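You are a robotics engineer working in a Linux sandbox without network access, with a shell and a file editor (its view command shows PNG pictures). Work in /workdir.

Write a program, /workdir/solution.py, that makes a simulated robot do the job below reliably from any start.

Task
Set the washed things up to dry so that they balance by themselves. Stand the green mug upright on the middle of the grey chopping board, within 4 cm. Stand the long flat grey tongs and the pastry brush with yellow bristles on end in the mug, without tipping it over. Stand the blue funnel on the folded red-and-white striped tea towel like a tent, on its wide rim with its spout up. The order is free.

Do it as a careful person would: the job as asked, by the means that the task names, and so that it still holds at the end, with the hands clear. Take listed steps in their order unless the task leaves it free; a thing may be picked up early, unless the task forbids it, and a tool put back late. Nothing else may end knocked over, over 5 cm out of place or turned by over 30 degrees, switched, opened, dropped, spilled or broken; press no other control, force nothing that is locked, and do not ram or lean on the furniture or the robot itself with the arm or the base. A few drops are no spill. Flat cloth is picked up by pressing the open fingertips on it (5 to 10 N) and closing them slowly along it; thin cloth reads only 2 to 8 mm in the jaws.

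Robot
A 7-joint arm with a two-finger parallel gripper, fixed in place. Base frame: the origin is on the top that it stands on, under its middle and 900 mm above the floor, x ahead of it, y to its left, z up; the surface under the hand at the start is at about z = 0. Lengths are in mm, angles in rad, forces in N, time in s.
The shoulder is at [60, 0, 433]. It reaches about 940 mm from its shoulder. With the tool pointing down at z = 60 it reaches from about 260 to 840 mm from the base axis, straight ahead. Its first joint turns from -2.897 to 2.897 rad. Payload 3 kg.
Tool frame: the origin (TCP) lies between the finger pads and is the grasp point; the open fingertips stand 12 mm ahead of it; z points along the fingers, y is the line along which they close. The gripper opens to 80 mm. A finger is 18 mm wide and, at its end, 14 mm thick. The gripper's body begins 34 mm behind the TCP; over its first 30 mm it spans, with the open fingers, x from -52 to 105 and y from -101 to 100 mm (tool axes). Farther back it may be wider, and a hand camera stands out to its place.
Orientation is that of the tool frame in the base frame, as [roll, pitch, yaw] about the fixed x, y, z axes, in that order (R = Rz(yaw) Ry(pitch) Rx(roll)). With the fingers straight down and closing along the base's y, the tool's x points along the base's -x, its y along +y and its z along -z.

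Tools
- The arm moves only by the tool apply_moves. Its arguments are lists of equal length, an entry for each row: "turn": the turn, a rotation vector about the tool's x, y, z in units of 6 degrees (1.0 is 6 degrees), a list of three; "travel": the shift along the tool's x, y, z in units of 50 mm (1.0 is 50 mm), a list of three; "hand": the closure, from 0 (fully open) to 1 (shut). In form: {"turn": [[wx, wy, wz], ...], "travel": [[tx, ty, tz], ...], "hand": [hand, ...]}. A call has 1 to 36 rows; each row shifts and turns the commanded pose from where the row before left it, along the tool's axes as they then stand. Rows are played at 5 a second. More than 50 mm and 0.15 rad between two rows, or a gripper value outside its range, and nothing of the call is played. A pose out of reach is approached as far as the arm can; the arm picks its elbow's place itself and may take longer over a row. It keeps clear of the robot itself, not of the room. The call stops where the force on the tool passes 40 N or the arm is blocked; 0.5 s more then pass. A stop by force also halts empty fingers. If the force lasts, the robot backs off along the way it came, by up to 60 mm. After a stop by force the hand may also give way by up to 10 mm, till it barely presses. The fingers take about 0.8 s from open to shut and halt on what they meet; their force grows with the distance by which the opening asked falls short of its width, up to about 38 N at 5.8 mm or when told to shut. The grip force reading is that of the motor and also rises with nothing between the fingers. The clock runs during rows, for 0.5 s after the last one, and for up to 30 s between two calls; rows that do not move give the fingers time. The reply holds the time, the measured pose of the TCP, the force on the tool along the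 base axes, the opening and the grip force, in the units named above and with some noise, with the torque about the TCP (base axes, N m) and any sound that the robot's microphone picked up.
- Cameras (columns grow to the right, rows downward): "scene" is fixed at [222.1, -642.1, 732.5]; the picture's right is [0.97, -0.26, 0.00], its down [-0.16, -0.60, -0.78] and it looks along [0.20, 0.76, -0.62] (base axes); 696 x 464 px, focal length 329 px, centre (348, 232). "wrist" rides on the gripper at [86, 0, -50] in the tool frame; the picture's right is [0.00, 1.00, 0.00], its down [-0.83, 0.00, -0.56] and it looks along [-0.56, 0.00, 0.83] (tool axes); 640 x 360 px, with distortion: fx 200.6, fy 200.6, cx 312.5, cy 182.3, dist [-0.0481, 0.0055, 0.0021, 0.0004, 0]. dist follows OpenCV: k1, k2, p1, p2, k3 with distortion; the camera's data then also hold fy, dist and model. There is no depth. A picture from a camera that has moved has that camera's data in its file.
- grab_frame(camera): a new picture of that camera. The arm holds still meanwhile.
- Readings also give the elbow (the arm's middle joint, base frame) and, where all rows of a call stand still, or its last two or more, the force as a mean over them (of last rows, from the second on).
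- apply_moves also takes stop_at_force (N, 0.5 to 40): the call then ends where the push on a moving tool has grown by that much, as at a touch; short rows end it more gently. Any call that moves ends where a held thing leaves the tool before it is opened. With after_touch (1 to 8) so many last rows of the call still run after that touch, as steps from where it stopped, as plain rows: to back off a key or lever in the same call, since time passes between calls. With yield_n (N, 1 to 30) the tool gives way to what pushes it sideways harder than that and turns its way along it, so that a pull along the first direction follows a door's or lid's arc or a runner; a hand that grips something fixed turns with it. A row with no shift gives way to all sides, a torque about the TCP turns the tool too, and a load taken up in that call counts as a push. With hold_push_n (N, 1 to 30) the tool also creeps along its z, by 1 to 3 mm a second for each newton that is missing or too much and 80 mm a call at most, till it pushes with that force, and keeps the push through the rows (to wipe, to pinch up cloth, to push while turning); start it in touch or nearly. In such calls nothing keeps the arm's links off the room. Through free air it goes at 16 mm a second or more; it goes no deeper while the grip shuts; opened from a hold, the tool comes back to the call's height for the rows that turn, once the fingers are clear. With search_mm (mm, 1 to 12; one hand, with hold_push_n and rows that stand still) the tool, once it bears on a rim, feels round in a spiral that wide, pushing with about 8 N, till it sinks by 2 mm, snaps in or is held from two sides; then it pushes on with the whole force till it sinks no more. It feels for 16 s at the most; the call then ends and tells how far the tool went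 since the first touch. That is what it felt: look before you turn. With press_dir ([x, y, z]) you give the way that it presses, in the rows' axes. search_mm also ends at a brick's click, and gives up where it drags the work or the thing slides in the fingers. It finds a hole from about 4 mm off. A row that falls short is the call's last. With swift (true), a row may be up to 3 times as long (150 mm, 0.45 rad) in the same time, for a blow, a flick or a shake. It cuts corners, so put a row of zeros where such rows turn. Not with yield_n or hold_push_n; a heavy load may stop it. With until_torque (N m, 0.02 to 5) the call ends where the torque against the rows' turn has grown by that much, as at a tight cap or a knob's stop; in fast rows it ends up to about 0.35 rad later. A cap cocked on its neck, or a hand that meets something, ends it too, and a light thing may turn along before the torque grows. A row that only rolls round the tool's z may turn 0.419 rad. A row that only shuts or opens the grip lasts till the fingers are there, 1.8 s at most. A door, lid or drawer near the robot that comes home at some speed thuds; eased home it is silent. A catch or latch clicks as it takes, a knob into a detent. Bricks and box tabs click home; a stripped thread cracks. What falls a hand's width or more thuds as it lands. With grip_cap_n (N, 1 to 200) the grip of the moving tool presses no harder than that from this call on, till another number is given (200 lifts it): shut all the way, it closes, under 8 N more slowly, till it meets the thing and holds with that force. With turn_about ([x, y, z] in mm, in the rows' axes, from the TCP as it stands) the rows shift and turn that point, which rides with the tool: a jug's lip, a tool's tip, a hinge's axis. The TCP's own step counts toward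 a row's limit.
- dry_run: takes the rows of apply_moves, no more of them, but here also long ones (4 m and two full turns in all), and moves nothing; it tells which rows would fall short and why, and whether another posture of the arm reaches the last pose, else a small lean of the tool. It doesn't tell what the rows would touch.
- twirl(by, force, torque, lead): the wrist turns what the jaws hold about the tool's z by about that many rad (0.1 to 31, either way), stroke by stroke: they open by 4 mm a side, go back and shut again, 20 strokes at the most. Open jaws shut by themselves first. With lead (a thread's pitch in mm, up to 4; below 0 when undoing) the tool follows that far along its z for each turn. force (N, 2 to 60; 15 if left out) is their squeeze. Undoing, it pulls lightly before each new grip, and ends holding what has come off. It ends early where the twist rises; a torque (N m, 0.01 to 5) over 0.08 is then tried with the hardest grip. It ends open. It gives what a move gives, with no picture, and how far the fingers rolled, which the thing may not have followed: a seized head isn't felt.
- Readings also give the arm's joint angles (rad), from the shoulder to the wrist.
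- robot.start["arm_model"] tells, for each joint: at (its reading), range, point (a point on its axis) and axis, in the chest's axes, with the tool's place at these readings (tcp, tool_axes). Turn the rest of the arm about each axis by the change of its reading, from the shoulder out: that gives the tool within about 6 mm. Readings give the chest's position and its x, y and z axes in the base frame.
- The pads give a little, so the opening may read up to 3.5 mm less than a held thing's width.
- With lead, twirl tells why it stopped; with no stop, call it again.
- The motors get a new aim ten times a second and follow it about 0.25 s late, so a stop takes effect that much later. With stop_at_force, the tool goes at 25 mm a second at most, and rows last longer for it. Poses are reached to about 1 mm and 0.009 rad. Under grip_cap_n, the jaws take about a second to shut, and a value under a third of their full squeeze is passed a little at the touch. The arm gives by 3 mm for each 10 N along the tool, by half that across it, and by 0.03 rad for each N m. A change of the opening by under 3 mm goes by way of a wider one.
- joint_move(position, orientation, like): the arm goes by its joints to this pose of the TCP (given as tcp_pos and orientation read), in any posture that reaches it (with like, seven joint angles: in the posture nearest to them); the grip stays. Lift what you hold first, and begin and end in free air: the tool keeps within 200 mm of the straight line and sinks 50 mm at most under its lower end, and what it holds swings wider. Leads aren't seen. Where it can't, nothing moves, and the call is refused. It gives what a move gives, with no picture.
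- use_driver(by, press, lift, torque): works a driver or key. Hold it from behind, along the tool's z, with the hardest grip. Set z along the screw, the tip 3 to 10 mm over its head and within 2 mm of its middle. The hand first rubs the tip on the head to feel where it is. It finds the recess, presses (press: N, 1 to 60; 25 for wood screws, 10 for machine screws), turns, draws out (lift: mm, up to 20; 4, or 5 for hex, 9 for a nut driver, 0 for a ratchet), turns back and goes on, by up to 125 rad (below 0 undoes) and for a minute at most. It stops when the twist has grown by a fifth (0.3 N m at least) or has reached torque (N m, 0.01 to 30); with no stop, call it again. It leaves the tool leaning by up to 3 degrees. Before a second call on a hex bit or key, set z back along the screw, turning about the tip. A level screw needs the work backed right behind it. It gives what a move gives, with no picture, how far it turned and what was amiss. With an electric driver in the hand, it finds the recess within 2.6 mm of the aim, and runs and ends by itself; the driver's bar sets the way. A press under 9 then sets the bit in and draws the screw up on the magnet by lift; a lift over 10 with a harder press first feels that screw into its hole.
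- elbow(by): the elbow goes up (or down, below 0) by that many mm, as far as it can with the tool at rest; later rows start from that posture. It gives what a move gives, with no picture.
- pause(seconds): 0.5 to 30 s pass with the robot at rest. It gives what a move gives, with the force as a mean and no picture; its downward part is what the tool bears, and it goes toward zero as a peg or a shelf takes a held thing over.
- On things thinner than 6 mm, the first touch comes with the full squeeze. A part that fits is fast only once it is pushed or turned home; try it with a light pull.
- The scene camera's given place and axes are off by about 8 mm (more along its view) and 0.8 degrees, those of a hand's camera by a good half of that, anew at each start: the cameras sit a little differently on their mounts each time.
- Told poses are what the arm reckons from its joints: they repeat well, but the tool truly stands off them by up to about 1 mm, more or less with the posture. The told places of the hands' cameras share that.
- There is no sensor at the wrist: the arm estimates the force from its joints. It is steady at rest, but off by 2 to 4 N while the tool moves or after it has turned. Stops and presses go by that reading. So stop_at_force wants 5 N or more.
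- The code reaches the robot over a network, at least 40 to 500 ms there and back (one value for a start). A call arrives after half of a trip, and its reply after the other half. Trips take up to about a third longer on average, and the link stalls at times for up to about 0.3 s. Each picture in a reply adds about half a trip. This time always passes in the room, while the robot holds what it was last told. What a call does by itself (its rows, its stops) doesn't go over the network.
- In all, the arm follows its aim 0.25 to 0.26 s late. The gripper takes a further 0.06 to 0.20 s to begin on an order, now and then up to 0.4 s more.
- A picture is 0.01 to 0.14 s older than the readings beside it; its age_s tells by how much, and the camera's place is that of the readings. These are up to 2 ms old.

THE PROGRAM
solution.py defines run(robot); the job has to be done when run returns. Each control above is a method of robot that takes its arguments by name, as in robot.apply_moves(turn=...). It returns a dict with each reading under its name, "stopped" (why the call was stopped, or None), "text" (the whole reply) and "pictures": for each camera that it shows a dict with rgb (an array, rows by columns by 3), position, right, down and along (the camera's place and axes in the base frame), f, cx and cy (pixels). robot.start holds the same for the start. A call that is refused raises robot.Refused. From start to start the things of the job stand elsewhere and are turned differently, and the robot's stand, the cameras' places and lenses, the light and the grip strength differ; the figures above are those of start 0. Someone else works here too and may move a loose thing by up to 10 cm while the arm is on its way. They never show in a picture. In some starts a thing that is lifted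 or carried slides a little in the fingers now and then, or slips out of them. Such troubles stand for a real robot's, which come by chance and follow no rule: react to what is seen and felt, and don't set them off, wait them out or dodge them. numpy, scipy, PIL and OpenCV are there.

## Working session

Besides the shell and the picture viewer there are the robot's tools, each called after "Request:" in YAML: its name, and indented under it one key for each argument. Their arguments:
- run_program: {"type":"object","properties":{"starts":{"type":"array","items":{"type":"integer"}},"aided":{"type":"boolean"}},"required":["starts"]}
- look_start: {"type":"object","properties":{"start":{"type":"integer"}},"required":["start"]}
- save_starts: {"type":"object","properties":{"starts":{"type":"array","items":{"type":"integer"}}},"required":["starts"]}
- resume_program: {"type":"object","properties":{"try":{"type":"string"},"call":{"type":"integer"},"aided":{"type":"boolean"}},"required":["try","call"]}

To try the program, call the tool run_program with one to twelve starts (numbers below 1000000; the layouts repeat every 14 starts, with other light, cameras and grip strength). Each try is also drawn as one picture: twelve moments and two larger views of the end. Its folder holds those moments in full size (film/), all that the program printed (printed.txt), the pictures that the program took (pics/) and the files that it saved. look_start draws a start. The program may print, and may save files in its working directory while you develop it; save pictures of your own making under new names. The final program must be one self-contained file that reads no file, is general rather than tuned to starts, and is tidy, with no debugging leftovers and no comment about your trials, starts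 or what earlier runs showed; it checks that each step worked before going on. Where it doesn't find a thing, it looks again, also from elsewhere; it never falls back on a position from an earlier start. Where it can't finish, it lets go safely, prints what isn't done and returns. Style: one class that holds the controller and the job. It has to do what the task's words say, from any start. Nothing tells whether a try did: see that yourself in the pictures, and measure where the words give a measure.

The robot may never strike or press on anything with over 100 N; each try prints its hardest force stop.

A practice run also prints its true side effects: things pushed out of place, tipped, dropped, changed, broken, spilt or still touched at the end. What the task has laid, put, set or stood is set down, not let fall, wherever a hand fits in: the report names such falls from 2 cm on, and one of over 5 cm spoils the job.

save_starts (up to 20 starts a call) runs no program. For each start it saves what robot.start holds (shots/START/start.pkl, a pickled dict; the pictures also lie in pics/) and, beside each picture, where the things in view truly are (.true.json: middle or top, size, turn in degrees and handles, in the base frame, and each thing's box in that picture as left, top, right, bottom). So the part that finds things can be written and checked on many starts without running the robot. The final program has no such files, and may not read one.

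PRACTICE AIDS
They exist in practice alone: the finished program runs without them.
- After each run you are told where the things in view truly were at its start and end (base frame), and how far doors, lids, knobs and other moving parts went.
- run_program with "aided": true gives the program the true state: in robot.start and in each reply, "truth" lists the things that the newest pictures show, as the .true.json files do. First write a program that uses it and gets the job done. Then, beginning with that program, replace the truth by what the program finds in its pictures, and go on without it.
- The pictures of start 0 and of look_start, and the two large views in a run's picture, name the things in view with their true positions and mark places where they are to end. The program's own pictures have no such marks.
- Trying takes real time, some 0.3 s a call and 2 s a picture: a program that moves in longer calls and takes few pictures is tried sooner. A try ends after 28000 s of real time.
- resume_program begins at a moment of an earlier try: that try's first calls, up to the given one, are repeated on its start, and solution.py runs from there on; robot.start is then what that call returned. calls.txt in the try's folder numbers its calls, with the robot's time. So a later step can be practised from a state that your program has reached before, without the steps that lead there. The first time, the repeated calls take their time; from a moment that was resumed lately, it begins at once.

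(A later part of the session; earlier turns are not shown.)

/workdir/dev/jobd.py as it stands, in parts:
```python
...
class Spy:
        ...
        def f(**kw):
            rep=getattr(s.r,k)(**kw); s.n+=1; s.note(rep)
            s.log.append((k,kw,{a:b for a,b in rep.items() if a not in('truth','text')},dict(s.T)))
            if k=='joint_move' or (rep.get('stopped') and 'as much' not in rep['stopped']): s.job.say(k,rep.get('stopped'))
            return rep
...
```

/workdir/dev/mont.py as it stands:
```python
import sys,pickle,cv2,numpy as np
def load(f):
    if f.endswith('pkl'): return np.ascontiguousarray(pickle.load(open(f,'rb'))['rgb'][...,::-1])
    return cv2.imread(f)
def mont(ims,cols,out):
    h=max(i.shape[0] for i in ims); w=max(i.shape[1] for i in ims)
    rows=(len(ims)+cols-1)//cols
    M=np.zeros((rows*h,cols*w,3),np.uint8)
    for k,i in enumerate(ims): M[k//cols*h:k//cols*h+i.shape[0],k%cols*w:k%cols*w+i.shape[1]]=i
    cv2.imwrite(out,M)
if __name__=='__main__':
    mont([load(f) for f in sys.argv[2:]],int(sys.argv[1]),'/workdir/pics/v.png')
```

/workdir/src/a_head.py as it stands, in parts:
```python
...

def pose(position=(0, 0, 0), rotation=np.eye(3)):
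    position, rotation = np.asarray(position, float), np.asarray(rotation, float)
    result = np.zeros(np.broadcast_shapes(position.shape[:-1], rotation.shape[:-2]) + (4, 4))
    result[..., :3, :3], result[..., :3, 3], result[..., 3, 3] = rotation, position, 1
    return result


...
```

View /workdir/pics/v.png

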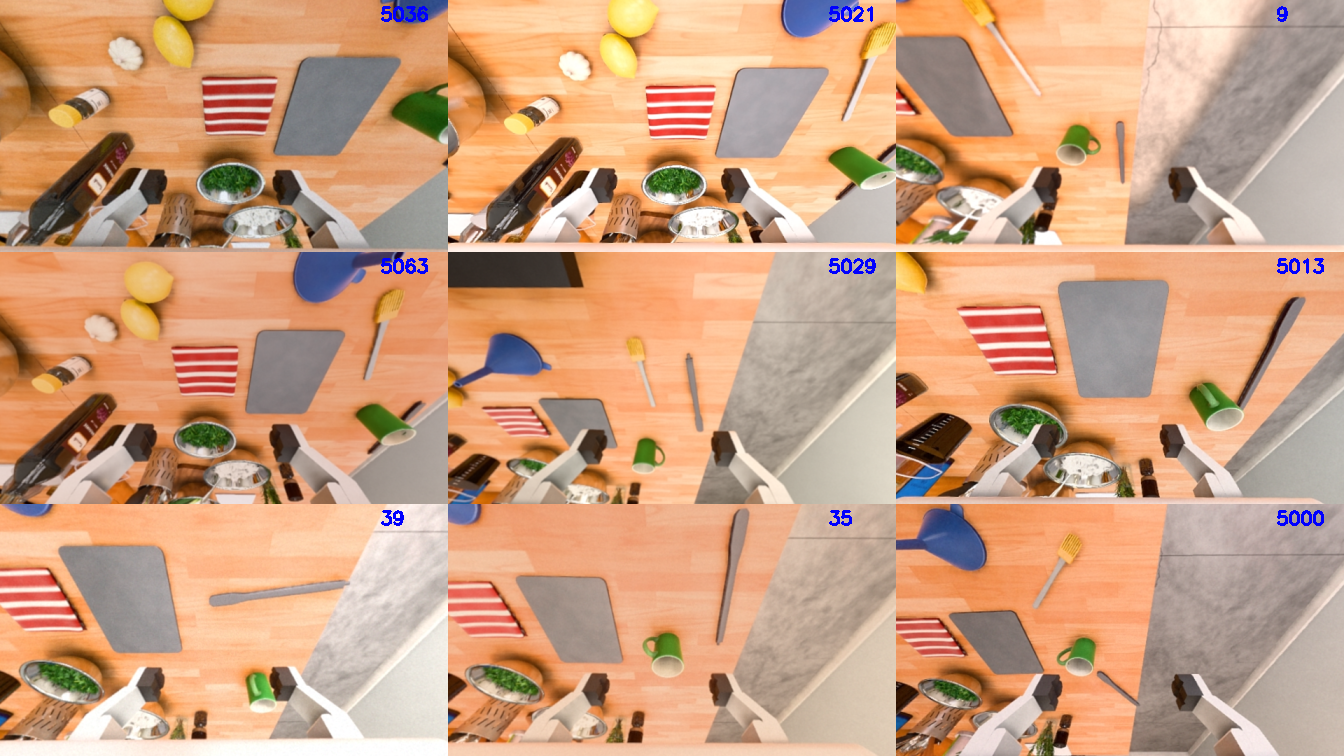

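Request:
run_program:
  starts: [3009]

```text
start 3009: the program ran to its end; ended at 277 s after 141 calls; force stops 0; side effects: none; picture: runs/029_start3009/film.png
truly, at the start (base frame, mm): mug middle [835.0, 381.0, 48.0], turned 33.0 degrees; grey chopping board top [543.0, 179.0, 8.0], turned 175.0 degrees; grey tongs middle [526.0, 432.0, 7.0], turned -22.0 degrees; mug top [820.0, 372.0, 7.0], turned 33.0 degrees; yellow pastry brush middle [289.0, 320.0, 5.0], turned 180.0 degrees; funnel middle [299.0, 180.0, 63.0], turned 4.0 degrees; folded tea towel middle [500.0, -130.0, 8.0], turned 180.0 degrees; sprung leg of the tongs middle [523.0, 434.0, 13.0], turned to -0.0 degrees (shut 0.0, open 9.0); grey chopping board middle [543.0, 179.0, 4.0], turned 175.0 degrees
truly, at the end (base frame, mm): mug middle [542.0, 187.0, 56.0], turned 100.0 degrees; grey chopping board top [543.0, 179.0, 8.0], turned 175.0 degrees; grey tongs middle [518.0, 122.0, 144.0], turned 60.0 degrees; mug top [545.0, 169.0, 15.0], turned 100.0 degrees; yellow pastry brush middle [514.0, 154.0, 113.0], turned -124.0 degrees; funnel middle [494.0, -140.0, 79.0], turned -127.0 degrees; folded tea towel middle [500.0, -130.0, 8.0], turned 180.0 degrees; lid middle [600.0, -450.0, 282.0], turned 180.0 degrees; lid middle [470.0, -450.0, 95.0], turned 180.0 degrees; lemon middle [360.0, -253.0, 28.0]; balsamic bottle middle [600.0, -450.0, 144.0], turned 180.0 degrees; garlic bulb middle [380.0, -350.0, 26.0], turned 180.0 degrees; lemon middle [299.0, -221.0, 28.0]; spice jar middle [470.0, -450.0, 50.0], turned 180.0 degrees; sprung leg of the tongs middle [520.0, 127.0, 151.0], turned to 0.7 degrees (shut 0.0, open 9.0); steel bowl of chopped herbs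 middle [719.0, -141.0, 35.0], turned 180.0 degrees
truly, parts that move: sprung leg of the tongs turns from 0 (shut) to 9 (open) degrees: -0 at the start, -0 to 3.5 on the way, 0.7 at the end; head of the pepper mill turns from 0 (shut) to 360 (open) degrees: 0 at the start, 0 to 0 on the way, 0 at the end
Trying again: the mug faces another way than it seemed to.
Everything is set up to dry.
```

View /workdir/runs/024_start3007/film.png

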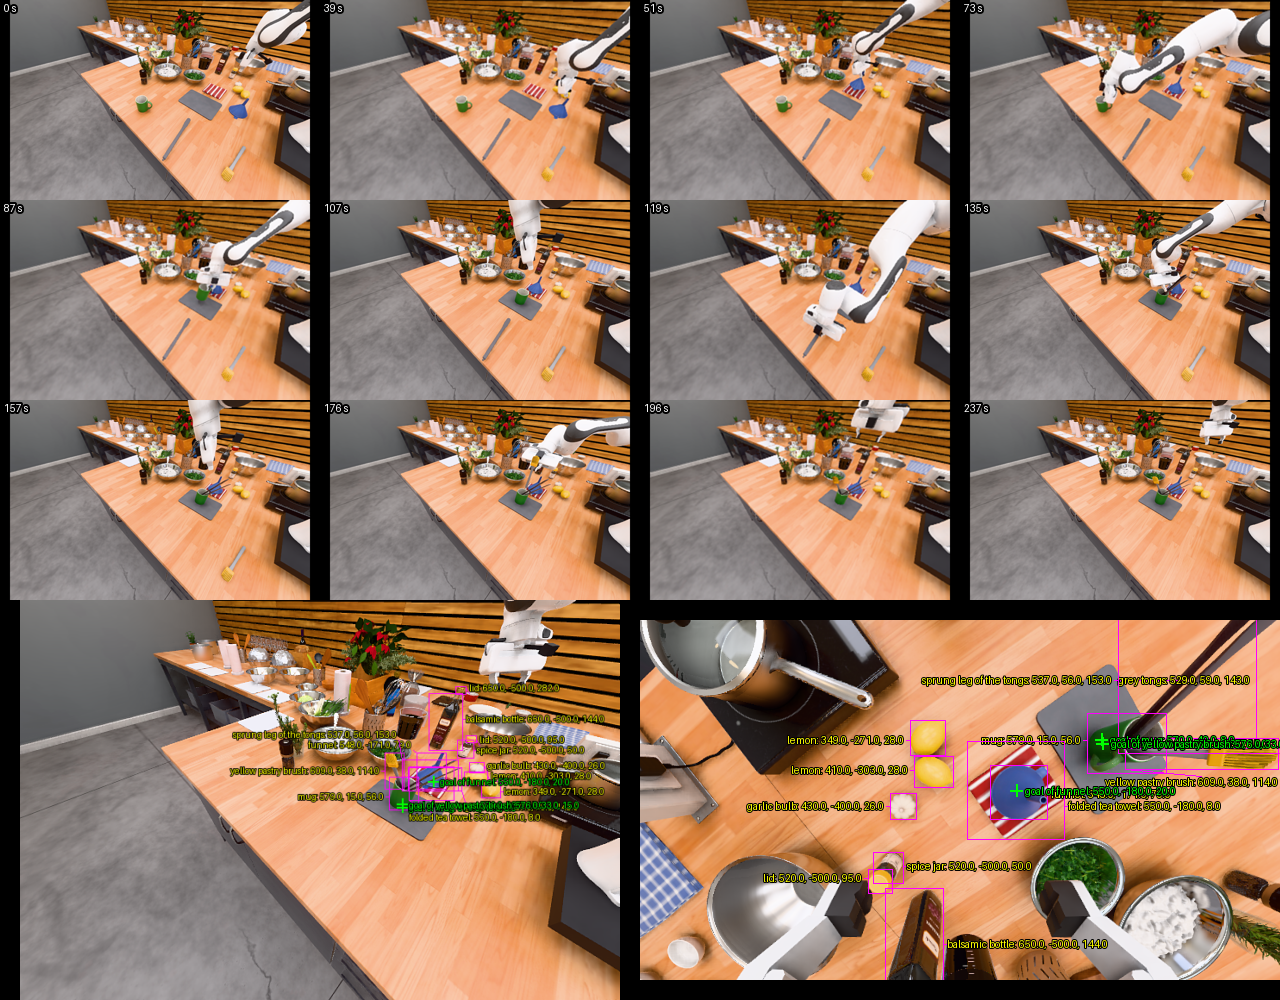

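```bash
cd /workdir && cp solution.py dev/final_v4.py && awk 'length>120' solution.py; cmp solution.py dev/job.py && echo final
```

```text
final
```

Request:
run_program:
  starts: [4000,4001,4002,4003,4004,4005,4006,4007,4008,4009,4010,4011]

```text
start 4000: the program ran to its end; ended at 318 s after 148 calls; force stops 0; side effects: none; picture: runs/030_start4000/film.png
truly, at the start (base frame, mm): mug middle [523.0, 285.0, 48.0], turned -176.0 degrees; grey chopping board top [570.0, 90.0, 8.0], turned -180.0 degrees; grey tongs middle [601.0, 535.0, 7.0], turned -171.0 degrees; mug top [541.0, 286.0, 7.0], turned -176.0 degrees; yellow pastry brush middle [478.0, 400.0, 5.0], turned 3.0 degrees; funnel middle [327.0, 155.0, 63.0], turned -73.0 degrees; folded tea towel middle [550.0, -130.0, 8.0], turned 180.0 degrees; lemon middle [410.0, -253.0, 28.0]; lemon middle [349.0, -220.0, 28.0]; grey chopping board middle [570.0, 90.0, 4.0], turned -180.0 degrees; steel bowl of chopped herbs middle [769.0, -140.0, 35.0], turned 180.0 degrees; garlic bulb middle [430.0, -350.0, 26.0], turned -180.0 degrees; lid middle [520.0, -450.0, 95.0], turned 180.0 degrees; balsamic bottle middle [650.0, -450.0, 144.0], turned -180.0 degrees; spice jar middle [520.0, -450.0, 50.0], turned 180.0 degrees
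truly, at the end (base frame, mm): mug middle [560.0, 90.0, 56.0], turned -178.0 degrees; grey chopping board top [570.0, 90.0, 8.0], turned -180.0 degrees; grey tongs middle [566.0, 38.0, 144.0], turned 73.0 degrees; mug top [578.0, 91.0, 15.0], turned -178.0 degrees; yellow pastry brush middle [577.0, 78.0, 119.0], turned -63.0 degrees; funnel middle [540.0, -131.0, 79.0], turned 175.0 degrees; folded tea towel middle [550.0, -130.0, 8.0], turned 180.0 degrees; lid middle [650.0, -450.0, 282.0], turned -180.0 degrees; lid middle [520.0, -450.0, 95.0], turned 180.0 degrees; balsamic bottle middle [650.0, -450.0, 144.0], turned -180.0 degrees; lemon middle [410.0, -253.0, 28.0]; garlic bulb middle [430.0, -350.0, 26.0], turned -180.0 degrees; lemon middle [349.0, -220.0, 28.0]; spice jar middle [520.0, -450.0, 50.0], turned 180.0 degrees; sprung leg of the tongs middle [566.0, 42.0, 150.0], turned to 0.3 degrees (shut 0.0, open 9.0); steel bowl of chopped herbs middle [769.0, -140.0, 35.0], turned 180.0 degrees
truly, parts that move: sprung leg of the tongs turns from 0 (shut) to 9 (open) degrees: -0 at the start, -0 to 4.3 on the way, 0.3 at the end
Trying again: the tongs may have been moved.
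Everything is set up to dry.

start 4001: the program ran to its end; ended at 244 s after 129 calls; force stops 0; side effects: none; picture: runs/030_start4001/film.png
truly, at the start (base frame, mm): mug middle [820.0, 368.0, 48.0], turned -152.0 degrees; grey chopping board top [570.0, 40.0, 8.0], turned 180.0 degrees; grey tongs middle [525.0, 375.0, 7.0], turned 98.0 degrees; mug top [836.0, 377.0, 7.0], turned -152.0 degrees; yellow pastry brush middle [248.0, 280.0, 5.0], turned 83.0 degrees; funnel middle [334.0, -59.0, 63.0], turned 95.0 degrees; folded tea towel middle [550.0, -180.0, 8.0], turned 180.0 degrees; lemon middle [349.0, -271.0, 28.0]; lemon middle [410.0, -303.0, 28.0]; garlic bulb middle [430.0, -400.0, 26.0], turned 180.0 degrees; lid middle [650.0, -500.0, 282.0], turned 180.0 degrees; grey chopping board middle [570.0, 40.0, 4.0], turned 180.0 degrees; lid middle [520.0, -500.0, 95.0], turned 180.0 degrees
truly, at the end (base frame, mm): mug middle [571.0, 33.0, 56.0], turned -78.0 degrees; grey chopping board top [570.0, 40.0, 8.0], turned 180.0 degrees; grey tongs middle [520.0, 77.0, 143.0], turned -29.0 degrees; mug top [567.0, 50.0, 15.0], turned -78.0 degrees; yellow pastry brush middle [558.0, 54.0, 121.0], turned 94.0 degrees; funnel middle [549.0, -170.0, 79.0], turned 95.0 degrees; folded tea towel middle [550.0, -180.0, 8.0], turned 180.0 degrees; lid middle [650.0, -500.0, 282.0], turned 180.0 degrees; lid middle [520.0, -500.0, 95.0], turned 180.0 degrees; lemon middle [410.0, -303.0, 28.0]; balsamic bottle middle [650.0, -500.0, 144.0], turned 180.0 degrees; garlic bulb middle [430.0, -400.0, 26.0], turned 180.0 degrees; lemon middle [349.0, -271.0, 28.0]; spice jar middle [520.0, -500.0, 50.0], turned 180.0 degrees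; sprung leg of the tongs middle [527.0, 75.0, 152.0], turned to 1.8 degrees (shut 0.0, open 9.0)
truly, parts that move: sprung leg of the tongs turns from 0 (shut) to 9 (open) degrees: -0 at the start, -0 to 3.9 on the way, 1.8 at the end; head of the pepper mill turns from 0 (shut) to 360 (open) degrees: 0 at the start, 0 to 0 on the way, 0 at the end
Everything is set up to dry.

start 4002: the program ran to its end; ended at 315 s after 174 calls; force stops 0; side effects: none; picture: runs/030_start4002/film.png
truly, at the start (base frame, mm): mug middle [773.0, 99.0, 48.0], turned 12.0 degrees; grey chopping board top [520.0, -10.0, 8.0], turned 180.0 degrees; grey tongs middle [613.0, 380.0, 7.0], turned 53.0 degrees; mug top [755.0, 96.0, 7.0], turned 12.0 degrees; yellow pastry brush middle [251.0, 165.0, 5.0], turned 179.0 degrees; funnel middle [261.0, 21.0, 63.0], turned 65.0 degrees; folded tea towel middle [500.0, -230.0, 8.0], turned 180.0 degrees; grey chopping board middle [520.0, -10.0, 4.0], turned 180.0 degrees; lemon middle [360.0, -353.0, 28.0]; lemon middle [299.0, -321.0, 28.0]; steel bowl of chopped herbs middle [719.0, -241.0, 35.0], turned 180.0 degrees; garlic bulb middle [380.0, -450.0, 26.0], turned 180.0 degrees; lid middle [600.0, -550.0, 282.0], turned 180.0 degrees
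truly, at the end (base frame, mm): mug middle [530.0, -10.0, 56.0], turned 11.0 degrees; grey tongs middle [461.0, -19.0, 146.0], turned 10.0 degrees; yellow pastry brush middle [493.0, -41.0, 113.0], turned -153.0 degrees; funnel middle [504.0, -222.0, 79.0], turned 61.0 degrees; folded tea towel middle [500.0, -230.0, 8.0], turned 180.0 degrees; lid middle [600.0, -550.0, 282.0], turned 180.0 degrees; lid middle [470.0, -550.0, 95.0], turned 180.0 degrees; lemon middle [360.0, -353.0, 28.0]; lemon middle [299.0, -321.0, 28.0]; garlic bulb middle [380.0, -450.0, 26.0], turned 180.0 degrees; balsamic bottle middle [600.0, -550.0, 144.0], turned 180.0 degrees; sprung leg of the tongs middle [466.0, -42.0, 148.0], turned to 7.3 degrees (shut 0.0, open 9.0); spice jar middle [470.0, -550.0, 50.0], turned 180.0 degrees
truly, parts that move: sprung leg of the tongs turns from 0 (shut) to 9 (open) degrees: -0 at the start, -0 to 7.9 on the way, 7.3 at the end; head of the pepper mill turns from 0 (shut) to 360 (open) degrees: 0 at the start, 0 to 0 on the way, 0 at the end; right double base unit door turns from 0 (shut) to 108 (open) degrees: 0 at the start, 0 to 0 on the way, 0 at the end
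Trying again: the tongs left the fingers.
Everything is set up to dry.

start 4003: the program ran to its end; ended at 269 s after 143 calls; force stops 0; side effects: none; picture: runs/030_start4003/film.png
truly, at the start (base frame, mm): mug middle [835.0, 381.0, 48.0], turned 33.0 degrees; grey chopping board top [543.0, 179.0, 8.0], turned 175.0 degrees; grey tongs middle [526.0, 432.0, 7.0], turned -22.0 degrees; mug top [820.0, 372.0, 7.0], turned 33.0 degrees; yellow pastry brush middle [289.0, 320.0, 5.0], turned 180.0 degrees; funnel middle [299.0, 180.0, 63.0], turned 4.0 degrees; folded tea towel middle [500.0, -130.0, 8.0], turned 180.0 degrees; sprung leg of the tongs middle [523.0, 434.0, 13.0], turned to -0.0 degrees (shut 0.0, open 9.0); grey chopping board middle [543.0, 179.0, 4.0], turned 175.0 degrees
truly, at the end (base frame, mm): mug middle [541.0, 168.0, 56.0], turned -84.0 degrees; grey chopping board top [543.0, 179.0, 8.0], turned 175.0 degrees; grey tongs middle [500.0, 223.0, 144.0], turned -47.0 degrees; mug top [539.0, 186.0, 15.0], turned -84.0 degrees; yellow pastry brush middle [515.0, 196.0, 121.0], turned 104.0 degrees; funnel middle [495.0, -139.0, 79.0], turned -131.0 degrees; folded tea towel middle [500.0, -130.0, 8.0], turned 180.0 degrees; lid middle [600.0, -450.0, 282.0], turned 180.0 degrees; lid middle [470.0, -450.0, 95.0], turned 180.0 degrees; lemon middle [360.0, -253.0, 28.0]; balsamic bottle middle [600.0, -450.0, 144.0], turned 180.0 degrees; garlic bulb middle [380.0, -350.0, 26.0], turned 180.0 degrees; lemon middle [299.0, -221.0, 28.0]; spice jar middle [470.0, -450.0, 50.0], turned 180.0 degrees; steel bowl of chopped herbs middle [719.0, -141.0, 35.0], turned 180.0 degrees
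truly, parts that move: sprung leg of the tongs turns from 0 (shut) to 9 (open) degrees: -0 at the start, -0 to 3.8 on the way, 0 at the end; head of the pepper mill turns from 0 (shut) to 360 (open) degrees: 0 at the start, 0 to 0 on the way, 0 at the end
Trying again: the mug faces another way than it seemed to.
Everything is set up to dry.

start 4004: the program ran to its end; ended at 301 s after 165 calls; force stops 0; side effects: none; picture: runs/030_start4004/film.png
truly, at the start (base frame, mm): mug middle [826.0, 96.0, 48.0], turned 165.0 degrees; grey chopping board top [554.0, 192.0, 8.0], turned 179.0 degrees; grey tongs middle [717.0, 366.0, 7.0], turned -15.0 degrees; mug top [843.0, 92.0, 7.0], turned 165.0 degrees; yellow pastry brush middle [275.0, 285.0, 5.0], turned 135.0 degrees; funnel middle [256.0, -77.0, 63.0], turned 90.0 degrees; folded tea towel middle [500.0, -230.0, 8.0], turned 180.0 degrees; grey chopping board middle [554.0, 192.0, 4.0], turned 179.0 degrees; steel bowl of chopped herbs middle [719.0, -241.0, 35.0], turned 180.0 degrees; lemon middle [299.0, -321.0, 28.0]; lemon middle [360.0, -353.0, 28.0]
truly, at the end (base frame, mm): mug middle [543.0, 191.0, 56.0], turned -171.0 degrees; grey chopping board top [554.0, 192.0, 8.0], turned 179.0 degrees; grey tongs middle [521.0, 231.0, 143.0], turned -43.0 degrees; mug top [561.0, 193.0, 15.0], turned -171.0 degrees; yellow pastry brush middle [529.0, 204.0, 111.0], turned 139.0 degrees; funnel middle [491.0, -225.0, 79.0], turned 136.0 degrees; folded tea towel middle [500.0, -230.0, 8.0], turned 180.0 degrees; lid middle [600.0, -550.0, 282.0], turned 180.0 degrees; lid middle [470.0, -550.0, 95.0], turned 180.0 degrees; lemon middle [360.0, -353.0, 28.0]; lemon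 middle [299.0, -321.0, 28.0]; garlic bulb middle [380.0, -450.0, 26.0], turned 180.0 degrees; balsamic bottle middle [600.0, -550.0, 144.0], turned 180.0 degrees; spice jar middle [470.0, -550.0, 50.0], turned 180.0 degrees
truly, parts that move: sprung leg of the tongs turns from 0 (shut) to 9 (open) degrees: -0 at the start, -0 to 3.8 on the way, 3 at the end; induction plate heat dial turns from 210 (shut) to 0 (open) degrees: 210 at the start, 210 to 210 on the way, 210 at the end; top drawer slides from 0 (shut) to 495 (open) mm: 0 at the start, 0 to 0 on the way, 0 at the end; head of the pepper mill turns from 0 (shut) to 360 (open) degrees: 0 at the start, 0 to 0 on the way, 0 at the end; right double base unit door turns from 0 (shut) to 108 (open) degrees: 0 at the start, 0 to 0 on the way, 0 at the end; second drawer slides from 0 (shut) to 495 (open) mm: 0 at the start, 0 to 0 on the way, 0 at the end
Trying again: the tongs left the fingers.
Trying again: the tongs left the fingers.
Everything is set up to dry.

start 4005: the program ran to its end; ended at 303 s after 173 calls; force stops 0; side effects: none; picture: runs/030_start4005/film.png
truly, at the start (base frame, mm): mug middle [680.0, 275.0, 48.0], turned -141.0 degrees; grey chopping board top [570.0, 40.0, 8.0], turned 180.0 degrees; grey tongs middle [614.0, 393.0, 7.0], turned 6.0 degrees; yellow pastry brush middle [307.0, 411.0, 5.0], turned 77.0 degrees; funnel middle [297.0, 14.0, 63.0], turned -145.0 degrees; folded tea towel middle [550.0, -180.0, 8.0], turned 180.0 degrees; grey chopping board middle [570.0, 40.0, 4.0], turned 180.0 degrees; lemon middle [349.0, -271.0, 28.0]; lemon middle [410.0, -303.0, 28.0]; steel bowl of chopped herbs middle [769.0, -191.0, 35.0], turned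 180.0 degrees
truly, at the end (base frame, mm): mug middle [561.0, 36.0, 56.0], turned -163.0 degrees; grey chopping board top [570.0, 40.0, 8.0], turned 180.0 degrees; grey tongs middle [552.0, 89.0, 143.0], turned -60.0 degrees; yellow pastry brush middle [552.0, 62.0, 111.0], turned 122.0 degrees; funnel middle [539.0, -182.0, 79.0], turned -168.0 degrees; folded tea towel middle [550.0, -180.0, 8.0], turned 180.0 degrees; lid middle [650.0, -500.0, 282.0], turned 180.0 degrees; lid middle [520.0, -500.0, 95.0], turned 180.0 degrees; lemon middle [410.0, -303.0, 28.0]; balsamic bottle middle [650.0, -500.0, 144.0], turned 180.0 degrees; garlic bulb middle [430.0, -400.0, 26.0], turned 180.0 degrees; lemon middle [349.0, -271.0, 28.0]; spice jar middle [520.0, -500.0, 50.0], turned 180.0 degrees; sprung leg of the tongs middle [557.0, 82.0, 153.0], turned to 3.0 degrees (shut 0.0, open 9.0)
truly, parts that move: sprung leg of the tongs turns from 0 (shut) to 9 (open) degrees: -0 at the start, -0 to 3.9 on the way, 3 at the end; head of the pepper mill turns from 0 (shut) to 360 (open) degrees: 0 at the start, 0 to 0 on the way, 0 at the end
Trying again: the tongs left the fingers.
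Trying again: the brush left the fingers.
Everything is set up to dry.

start 4006: the program ran to its end; ended at 286 s after 141 calls; force stops 0; side effects: none; picture: runs/030_start4006/film.png
truly, at the start (base frame, mm): mug middle [583.0, 205.0, 48.0], turned -92.0 degrees; grey chopping board top [587.0, -57.0, 8.0], turned 3.0 degrees; grey tongs middle [834.0, 350.0, 7.0], turned 37.0 degrees; mug top [584.0, 223.0, 7.0], turned -92.0 degrees; yellow pastry brush middle [358.0, 169.0, 5.0], turned 138.0 degrees; funnel middle [275.0, -20.0, 63.0], turned 149.0 degrees; folded tea towel middle [550.0, -280.0, 8.0], turned 180.0 degrees
truly, at the end (base frame, mm): mug middle [584.0, -65.0, 56.0], turned -117.0 degrees; grey chopping board top [587.0, -57.0, 8.0], turned 3.0 degrees; grey tongs middle [555.0, -10.0, 144.0], turned -45.0 degrees; yellow pastry brush middle [590.0, -42.0, 120.0], turned 76.0 degrees; funnel middle [539.0, -276.0, 79.0], turned 172.0 degrees; folded tea towel middle [550.0, -280.0, 8.0], turned 180.0 degrees; lid middle [650.0, -600.0, 282.0], turned -180.0 degrees; lemon middle [410.0, -403.0, 28.0]; lid middle [520.0, -600.0, 95.0], turned 180.0 degrees; lemon middle [349.0, -370.0, 28.0]; garlic bulb middle [430.0, -500.0, 26.0], turned -180.0 degrees; balsamic bottle middle [650.0, -600.0, 144.0], turned -180.0 degrees; spice jar middle [520.0, -600.0, 50.0], turned 180.0 degrees; sprung leg of the tongs middle [561.0, -13.0, 152.0], turned to 1.6 degrees (shut 0.0, open 9.0)
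truly, parts that move: sprung leg of the tongs turns from 0 (shut) to 9 (open) degrees: -0 at the start, -0 to 3.6 on the way, 1.6 at the end; induction plate heat dial turns from 210 (shut) to 0 (open) degrees: 210 at the start, 210 to 210 on the way, 210 at the end; head of the pepper mill turns from 0 (shut) to 360 (open) degrees: 0 at the start, 0 to 0 on the way, 0 at the end
Trying again: the mug may have been moved.
Everything is set up to dry.

start 4007: the program ran to its end; ended at 261 s after 129 calls; force stops 0; side effects: none; picture: runs/030_start4007/film.png
truly, at the start (base frame, mm): mug middle [673.0, 280.0, 48.0], turned 89.0 degrees; grey chopping board top [570.0, 40.0, 8.0], turned 180.0 degrees; grey tongs middle [431.0, 429.0, 7.0], turned -167.0 degrees; mug top [673.0, 262.0, 7.0], turned 89.0 degrees; yellow pastry brush middle [356.0, 282.0, 5.0], turned -170.0 degrees; funnel middle [298.0, -26.0, 63.0], turned 62.0 degrees; folded tea towel middle [550.0, -180.0, 8.0], turned 180.0 degrees; grey chopping board middle [570.0, 40.0, 4.0], turned 180.0 degrees; lemon middle [349.0, -271.0, 28.0]; lemon middle [410.0, -303.0, 28.0]; steel bowl of chopped herbs middle [769.0, -191.0, 35.0], turned 180.0 degrees
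truly, at the end (base frame, mm): mug middle [572.0, 52.0, 56.0], turned 66.0 degrees; grey tongs middle [543.0, -14.0, 143.0], turned 64.0 degrees; mug top [565.0, 36.0, 15.0], turned 66.0 degrees; yellow pastry brush middle [561.0, 26.0, 121.0], turned -62.0 degrees; funnel middle [553.0, -172.0, 79.0], turned 62.0 degrees; folded tea towel middle [550.0, -180.0, 8.0], turned 180.0 degrees; lid middle [650.0, -500.0, 282.0], turned 180.0 degrees; lid middle [520.0, -500.0, 95.0], turned 180.0 degrees; lemon middle [410.0, -303.0, 28.0]; balsamic bottle middle [650.0, -500.0, 144.0], turned 180.0 degrees; garlic bulb middle [430.0, -400.0, 26.0], turned 180.0 degrees; lemon middle [349.0, -271.0, 28.0]; sprung leg of the tongs middle [545.0, -10.0, 151.0], turned to 0.8 degrees (shut 0.0, open 9.0); spice jar middle [520.0, -500.0, 50.0], turned 180.0 degrees
truly, parts that move: sprung leg of the tongs turns from 0 (shut) to 9 (open) degrees: -0 at the start, -0 to 3.7 on the way, 0.8 at the end; induction plate heat dial turns from 210 (shut) to 0 (open) degrees: 210 at the start, 210 to 210 on the way, 210 at the end; head of the pepper mill turns from 0 (shut) to 360 (open) degrees: 0 at the start, 0 to 0 on the way, 0 at the end
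Everything is set up to dry.

start 4008: the program ran to its end; ended at 257 s after 130 calls; force stops 0; side effects: none; picture: runs/030_start4008/film.png
truly, at the start (base frame, mm): mug middle [736.0, -263.0, 48.0], turned 174.0 degrees; grey chopping board top [431.0, -375.0, 8.0], turned 135.0 degrees; grey tongs middle [547.0, -79.0, 7.0], turned 136.0 degrees; mug top [754.0, -264.0, 7.0], turned 174.0 degrees; yellow pastry brush middle [415.0, 145.0, 5.0], turned 56.0 degrees; funnel middle [209.0, -137.0, 63.0], turned 55.0 degrees; folded tea towel middle [262.0, -516.0, 8.0], turned 135.0 degrees; grey chopping board middle [431.0, -375.0, 4.0], turned 135.0 degrees; sprung leg of the tongs middle [549.0, -82.0, 13.0], turned to -0.0 degrees (shut 0.0, open 9.0)
truly, at the end (base frame, mm): mug middle [426.0, -370.0, 56.0], turned 133.0 degrees; grey chopping board top [431.0, -375.0, 8.0], turned 135.0 degrees; grey tongs middle [391.0, -411.0, 143.0], turned 29.0 degrees; mug top [438.0, -383.0, 15.0], turned 133.0 degrees; yellow pastry brush middle [430.0, -388.0, 120.0], turned -108.0 degrees; funnel middle [265.0, -505.0, 79.0], turned 55.0 degrees; folded tea towel middle [262.0, -516.0, 8.0], turned 135.0 degrees; lid middle [14.0, -721.0, 95.0], turned 135.0 degrees; lemon middle [76.0, -504.0, 28.0]; lemon middle [56.0, -438.0, 28.0]; balsamic bottle middle [106.0, -813.0, 144.0], turned 135.0 degrees; garlic bulb middle [21.0, -587.0, 26.0], turned 135.0 degrees; sprung leg of the tongs middle [395.0, -409.0, 150.0], turned to 0.7 degrees (shut 0.0, open 9.0); spice jar middle [14.0, -721.0, 50.0], turned 135.0 degrees
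truly, parts that move: sprung leg of the tongs turns from 0 (shut) to 9 (open) degrees: -0 at the start, -0 to 4.1 on the way, 0.7 at the end; top drawer slides from 0 (shut) to 495 (open) mm: 0 at the start, 0 to 0 on the way, 0 at the end; induction plate heat dial turns from 210 (shut) to 0 (open) degrees: 210 at the start, 210 to 210 on the way, 210 at the end; head of the pepper mill turns from 0 (shut) to 360 (open) degrees: 0 at the start, 0 to 0 on the way, 0 at the end
Everything is set up to dry.

start 4009: the program ran to its end; ended at 256 s after 129 calls; force stops 0; side effects: none; picture: runs/030_start4009/film.png
truly, at the start (base frame, mm): mug middle [725.0, 368.0, 48.0], turned 148.0 degrees; grey chopping board top [673.0, 98.0, 8.0], turned 87.0 degrees; grey tongs middle [453.0, 472.0, 7.0], turned 23.0 degrees; mug top [740.0, 359.0, 7.0], turned 148.0 degrees; yellow pastry brush middle [454.0, 220.0, 5.0], turned 108.0 degrees; funnel middle [342.0, -35.0, 63.0], turned 178.0 degrees; folded tea towel middle [550.0, -180.0, 8.0], turned 180.0 degrees; grey chopping board middle [673.0, 98.0, 4.0], turned 87.0 degrees; sprung leg of the tongs middle [449.0, 471.0, 13.0], turned to -0.0 degrees (shut 0.0, open 9.0)
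truly, at the end (base frame, mm): mug middle [667.0, 106.0, 56.0], turned 125.0 degrees; grey chopping board top [673.0, 98.0, 8.0], turned 87.0 degrees; grey tongs middle [684.0, 37.0, 144.0], turned 93.0 degrees; mug top [678.0, 92.0, 15.0], turned 125.0 degrees; yellow pastry brush middle [675.0, 71.0, 118.0], turned -58.0 degrees; funnel middle [541.0, -179.0, 79.0], turned 178.0 degrees; folded tea towel middle [550.0, -180.0, 8.0], turned 180.0 degrees; lid middle [650.0, -500.0, 282.0], turned 180.0 degrees; lid middle [520.0, -500.0, 95.0], turned 180.0 degrees; lemon middle [410.0, -303.0, 28.0]; balsamic bottle middle [650.0, -500.0, 144.0], turned 180.0 degrees; garlic bulb middle [430.0, -400.0, 26.0], turned 180.0 degrees; lemon middle [349.0, -271.0, 28.0]; spice jar middle [520.0, -500.0, 50.0], turned 180.0 degrees
truly, parts that move: sprung leg of the tongs turns from 0 (shut) to 9 (open) degrees: -0 at the start, -0 to 4 on the way, 0 at the end; top drawer slides from 0 (shut) to 495 (open) mm: 0 at the start, 0 to 0 on the way, 0 at the end; head of the pepper mill turns from 0 (shut) to 360 (open) degrees: 0 at the start, 0 to 0 on the way, 0 at the end; second drawer slides from 0 (shut) to 495 (open) mm: 0 at the start, 0 to 0 on the way, 0 at the end
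Everything is set up to dry.

start 4010: the program ran to its end; ended at 292 s after 151 calls; force stops 0; side effects: none; picture: runs/030_start4010/film.png
truly, at the start (base frame, mm): mug middle [740.0, 367.0, 48.0], turned 55.0 degrees; grey chopping board top [570.0, 90.0, 8.0], turned 180.0 degrees; grey tongs middle [501.0, 490.0, 7.0], turned 24.0 degrees; mug top [730.0, 353.0, 7.0], turned 55.0 degrees; yellow pastry brush middle [249.0, 296.0, 5.0], turned 173.0 degrees; funnel middle [310.0, 124.0, 63.0], turned -71.0 degrees; folded tea towel middle [550.0, -130.0, 8.0], turned 180.0 degrees; grey chopping board middle [570.0, 90.0, 4.0], turned 180.0 degrees
truly, at the end (base frame, mm): mug middle [574.0, 95.0, 56.0], turned 36.0 degrees; grey tongs middle [513.0, 56.0, 143.0], turned 31.0 degrees; mug top [559.0, 85.0, 15.0], turned 36.0 degrees; yellow pastry brush middle [526.0, 82.0, 112.0], turned -150.0 degrees; funnel middle [538.0, -131.0, 79.0], turned 175.0 degrees; folded tea towel middle [550.0, -130.0, 8.0], turned 180.0 degrees; lid middle [650.0, -450.0, 282.0], turned 180.0 degrees; lid middle [520.0, -450.0, 95.0], turned 180.0 degrees; balsamic bottle middle [650.0, -450.0, 144.0], turned 180.0 degrees; lemon middle [410.0, -253.0, 28.0]; garlic bulb middle [430.0, -350.0, 26.0], turned 180.0 degrees; lemon middle [349.0, -221.0, 28.0]; spice jar middle [520.0, -450.0, 50.0], turned 180.0 degrees; sprung leg of the tongs middle [516.0, 58.0, 150.0], turned to 0.2 degrees (shut 0.0, open 9.0); steel bowl of chopped herbs middle [769.0, -141.0, 35.0], turned 180.0 degrees
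truly, parts that move: sprung leg of the tongs turns from 0 (shut) to 9 (open) degrees: -0 at the start, -0 to 3.5 on the way, 0.2 at the end; head of the pepper mill turns from 0 (shut) to 360 (open) degrees: 0 at the start, 0 to 0 on the way, 0 at the end
Everything is set up to dry.

start 4011: the program ran to its end; ended at 342 s after 176 calls; force stops 0; side effects: none; picture: runs/030_start4011/film.png
truly, at the start (base frame, mm): mug middle [638.0, 284.0, 48.0], turned -127.0 degrees; grey chopping board top [596.0, 57.0, 8.0], turned 179.0 degrees; grey tongs middle [500.0, 436.0, 7.0], turned 4.0 degrees; yellow pastry brush middle [180.0, 306.0, 5.0], turned -144.0 degrees; funnel middle [314.0, -68.0, 63.0], turned 91.0 degrees; folded tea towel middle [550.0, -180.0, 8.0], turned 180.0 degrees; grey chopping board middle [596.0, 57.0, 4.0], turned 179.0 degrees; steel bowl of chopped herbs middle [769.0, -190.0, 35.0], turned 180.0 degrees; lemon middle [349.0, -270.0, 28.0]; lemon middle [410.0, -303.0, 28.0]
truly, at the end (base frame, mm): mug middle [588.0, 53.0, 56.0], turned -149.0 degrees; grey chopping board top [596.0, 57.0, 8.0], turned 179.0 degrees; grey tongs middle [577.0, 110.0, 144.0], turned -60.0 degrees; mug top [603.0, 62.0, 15.0], turned -149.0 degrees; yellow pastry brush middle [576.0, 80.0, 112.0], turned 124.0 degrees; funnel middle [558.0, -175.0, 79.0], turned 24.0 degrees; folded tea towel middle [550.0, -180.0, 8.0], turned -180.0 degrees; lid middle [650.0, -500.0, 282.0], turned -180.0 degrees; lid middle [520.0, -500.0, 95.0], turned 180.0 degrees; lemon middle [410.0, -303.0, 28.0]; balsamic bottle middle [650.0, -500.0, 144.0], turned -180.0 degrees; garlic bulb middle [430.0, -400.0, 26.0], turned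 -180.0 degrees; lemon middle [349.0, -270.0, 28.0]; spice jar middle [520.0, -500.0, 50.0], turned 180.0 degrees
truly, parts that move: sprung leg of the tongs turns from 0 (shut) to 9 (open) degrees: -0 at the start, -0 to 4.4 on the way, 4.4 at the end; induction plate heat dial turns from 210 (shut) to 0 (open) degrees: 210 at the start, 210 to 210 on the way, 210 at the end; head of the pepper mill turns from 0 (shut) to 360 (open) degrees: 0 at the start, 0 to 0 on the way, 0 at the end
Trying again: the brush left the fingers.
Everything is set up to dry.
```

```bash
cd /workdir && python - <<'E'
import glob,cv2,json,numpy as np,sys
sys.path.insert(0,'dev')
from mont import mont
C={4000:(565,-10),4001:(560,-60),4002:(510,-110),4003:(520,40),4004:(530,0),4005:(560,-60),4006:(570,-160),4007:(560,-60),4008:(350,-440),4009:(610,-30),4010:(560,-10),4011:(570,-50)}
ims=[]
for s,c in C.items():
    d=f'runs/030_start{s}'; f=sorted(glob.glob(d+'/film/*.png')+glob.glob(d+'/film/*.jpg')); 
    if s==4000: print([x.split('/')[-1] for x in f])
    im=cv2.imread(f[-1]); p=json.load(open(d+'/pics/000_scene.json')); v=np.array([*c,110])-p['position']; k=im.shape[1]/696
    z=v@p['along']; x=(p['cx']+p['f']*(v@p['right'])/z)*k; y=(p['cy']+p['f']*(v@p['down'])/z)*k; w=int(p['f']*k*520/z)
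    o=cv2.resize(cv2.getRectSubPix(im,(w,w),(x,y)),(330,330),interpolation=cv2.INTER_CUBIC); cv2.putText(o,str(s),(4,20),0,.7,(255,0,0),2); ims.append(o)
mont(ims,4,'pics/v.png')
E
grep -n -i -E "left|slip" runs/030_start40{02,04,05,11}/calls.txt | cut -c1-200
```

```text
['00_0s.png', '01_40s.png', '02_56s.png', '03_73s.png', '04_92s.png', '05_110s.png', '06_150s.png', '07_184s.png', '08_196s.png', '09_238s.png', '10_275s.png', '11_318s.png']
```

View /workdir/pics/v.png

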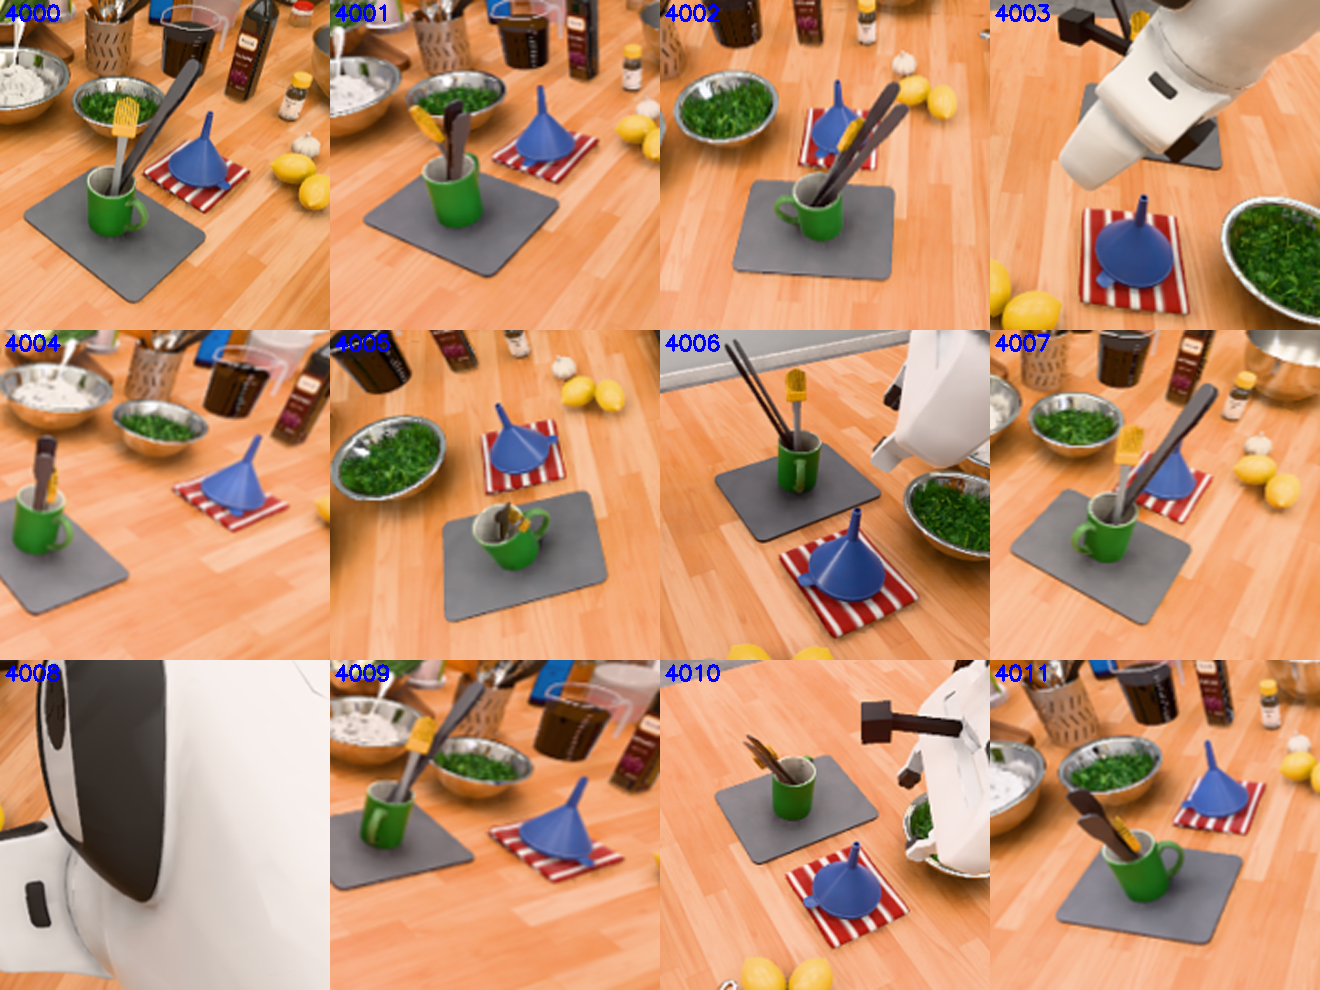

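```bash
cd /workdir && python dev/mont.py 2 $(ls runs/030_start4003/pics/*wrist.png | tail -2) $(ls runs/030_start4008/pics/*wrist.png | tail -2)
```

```text
(no output)
```

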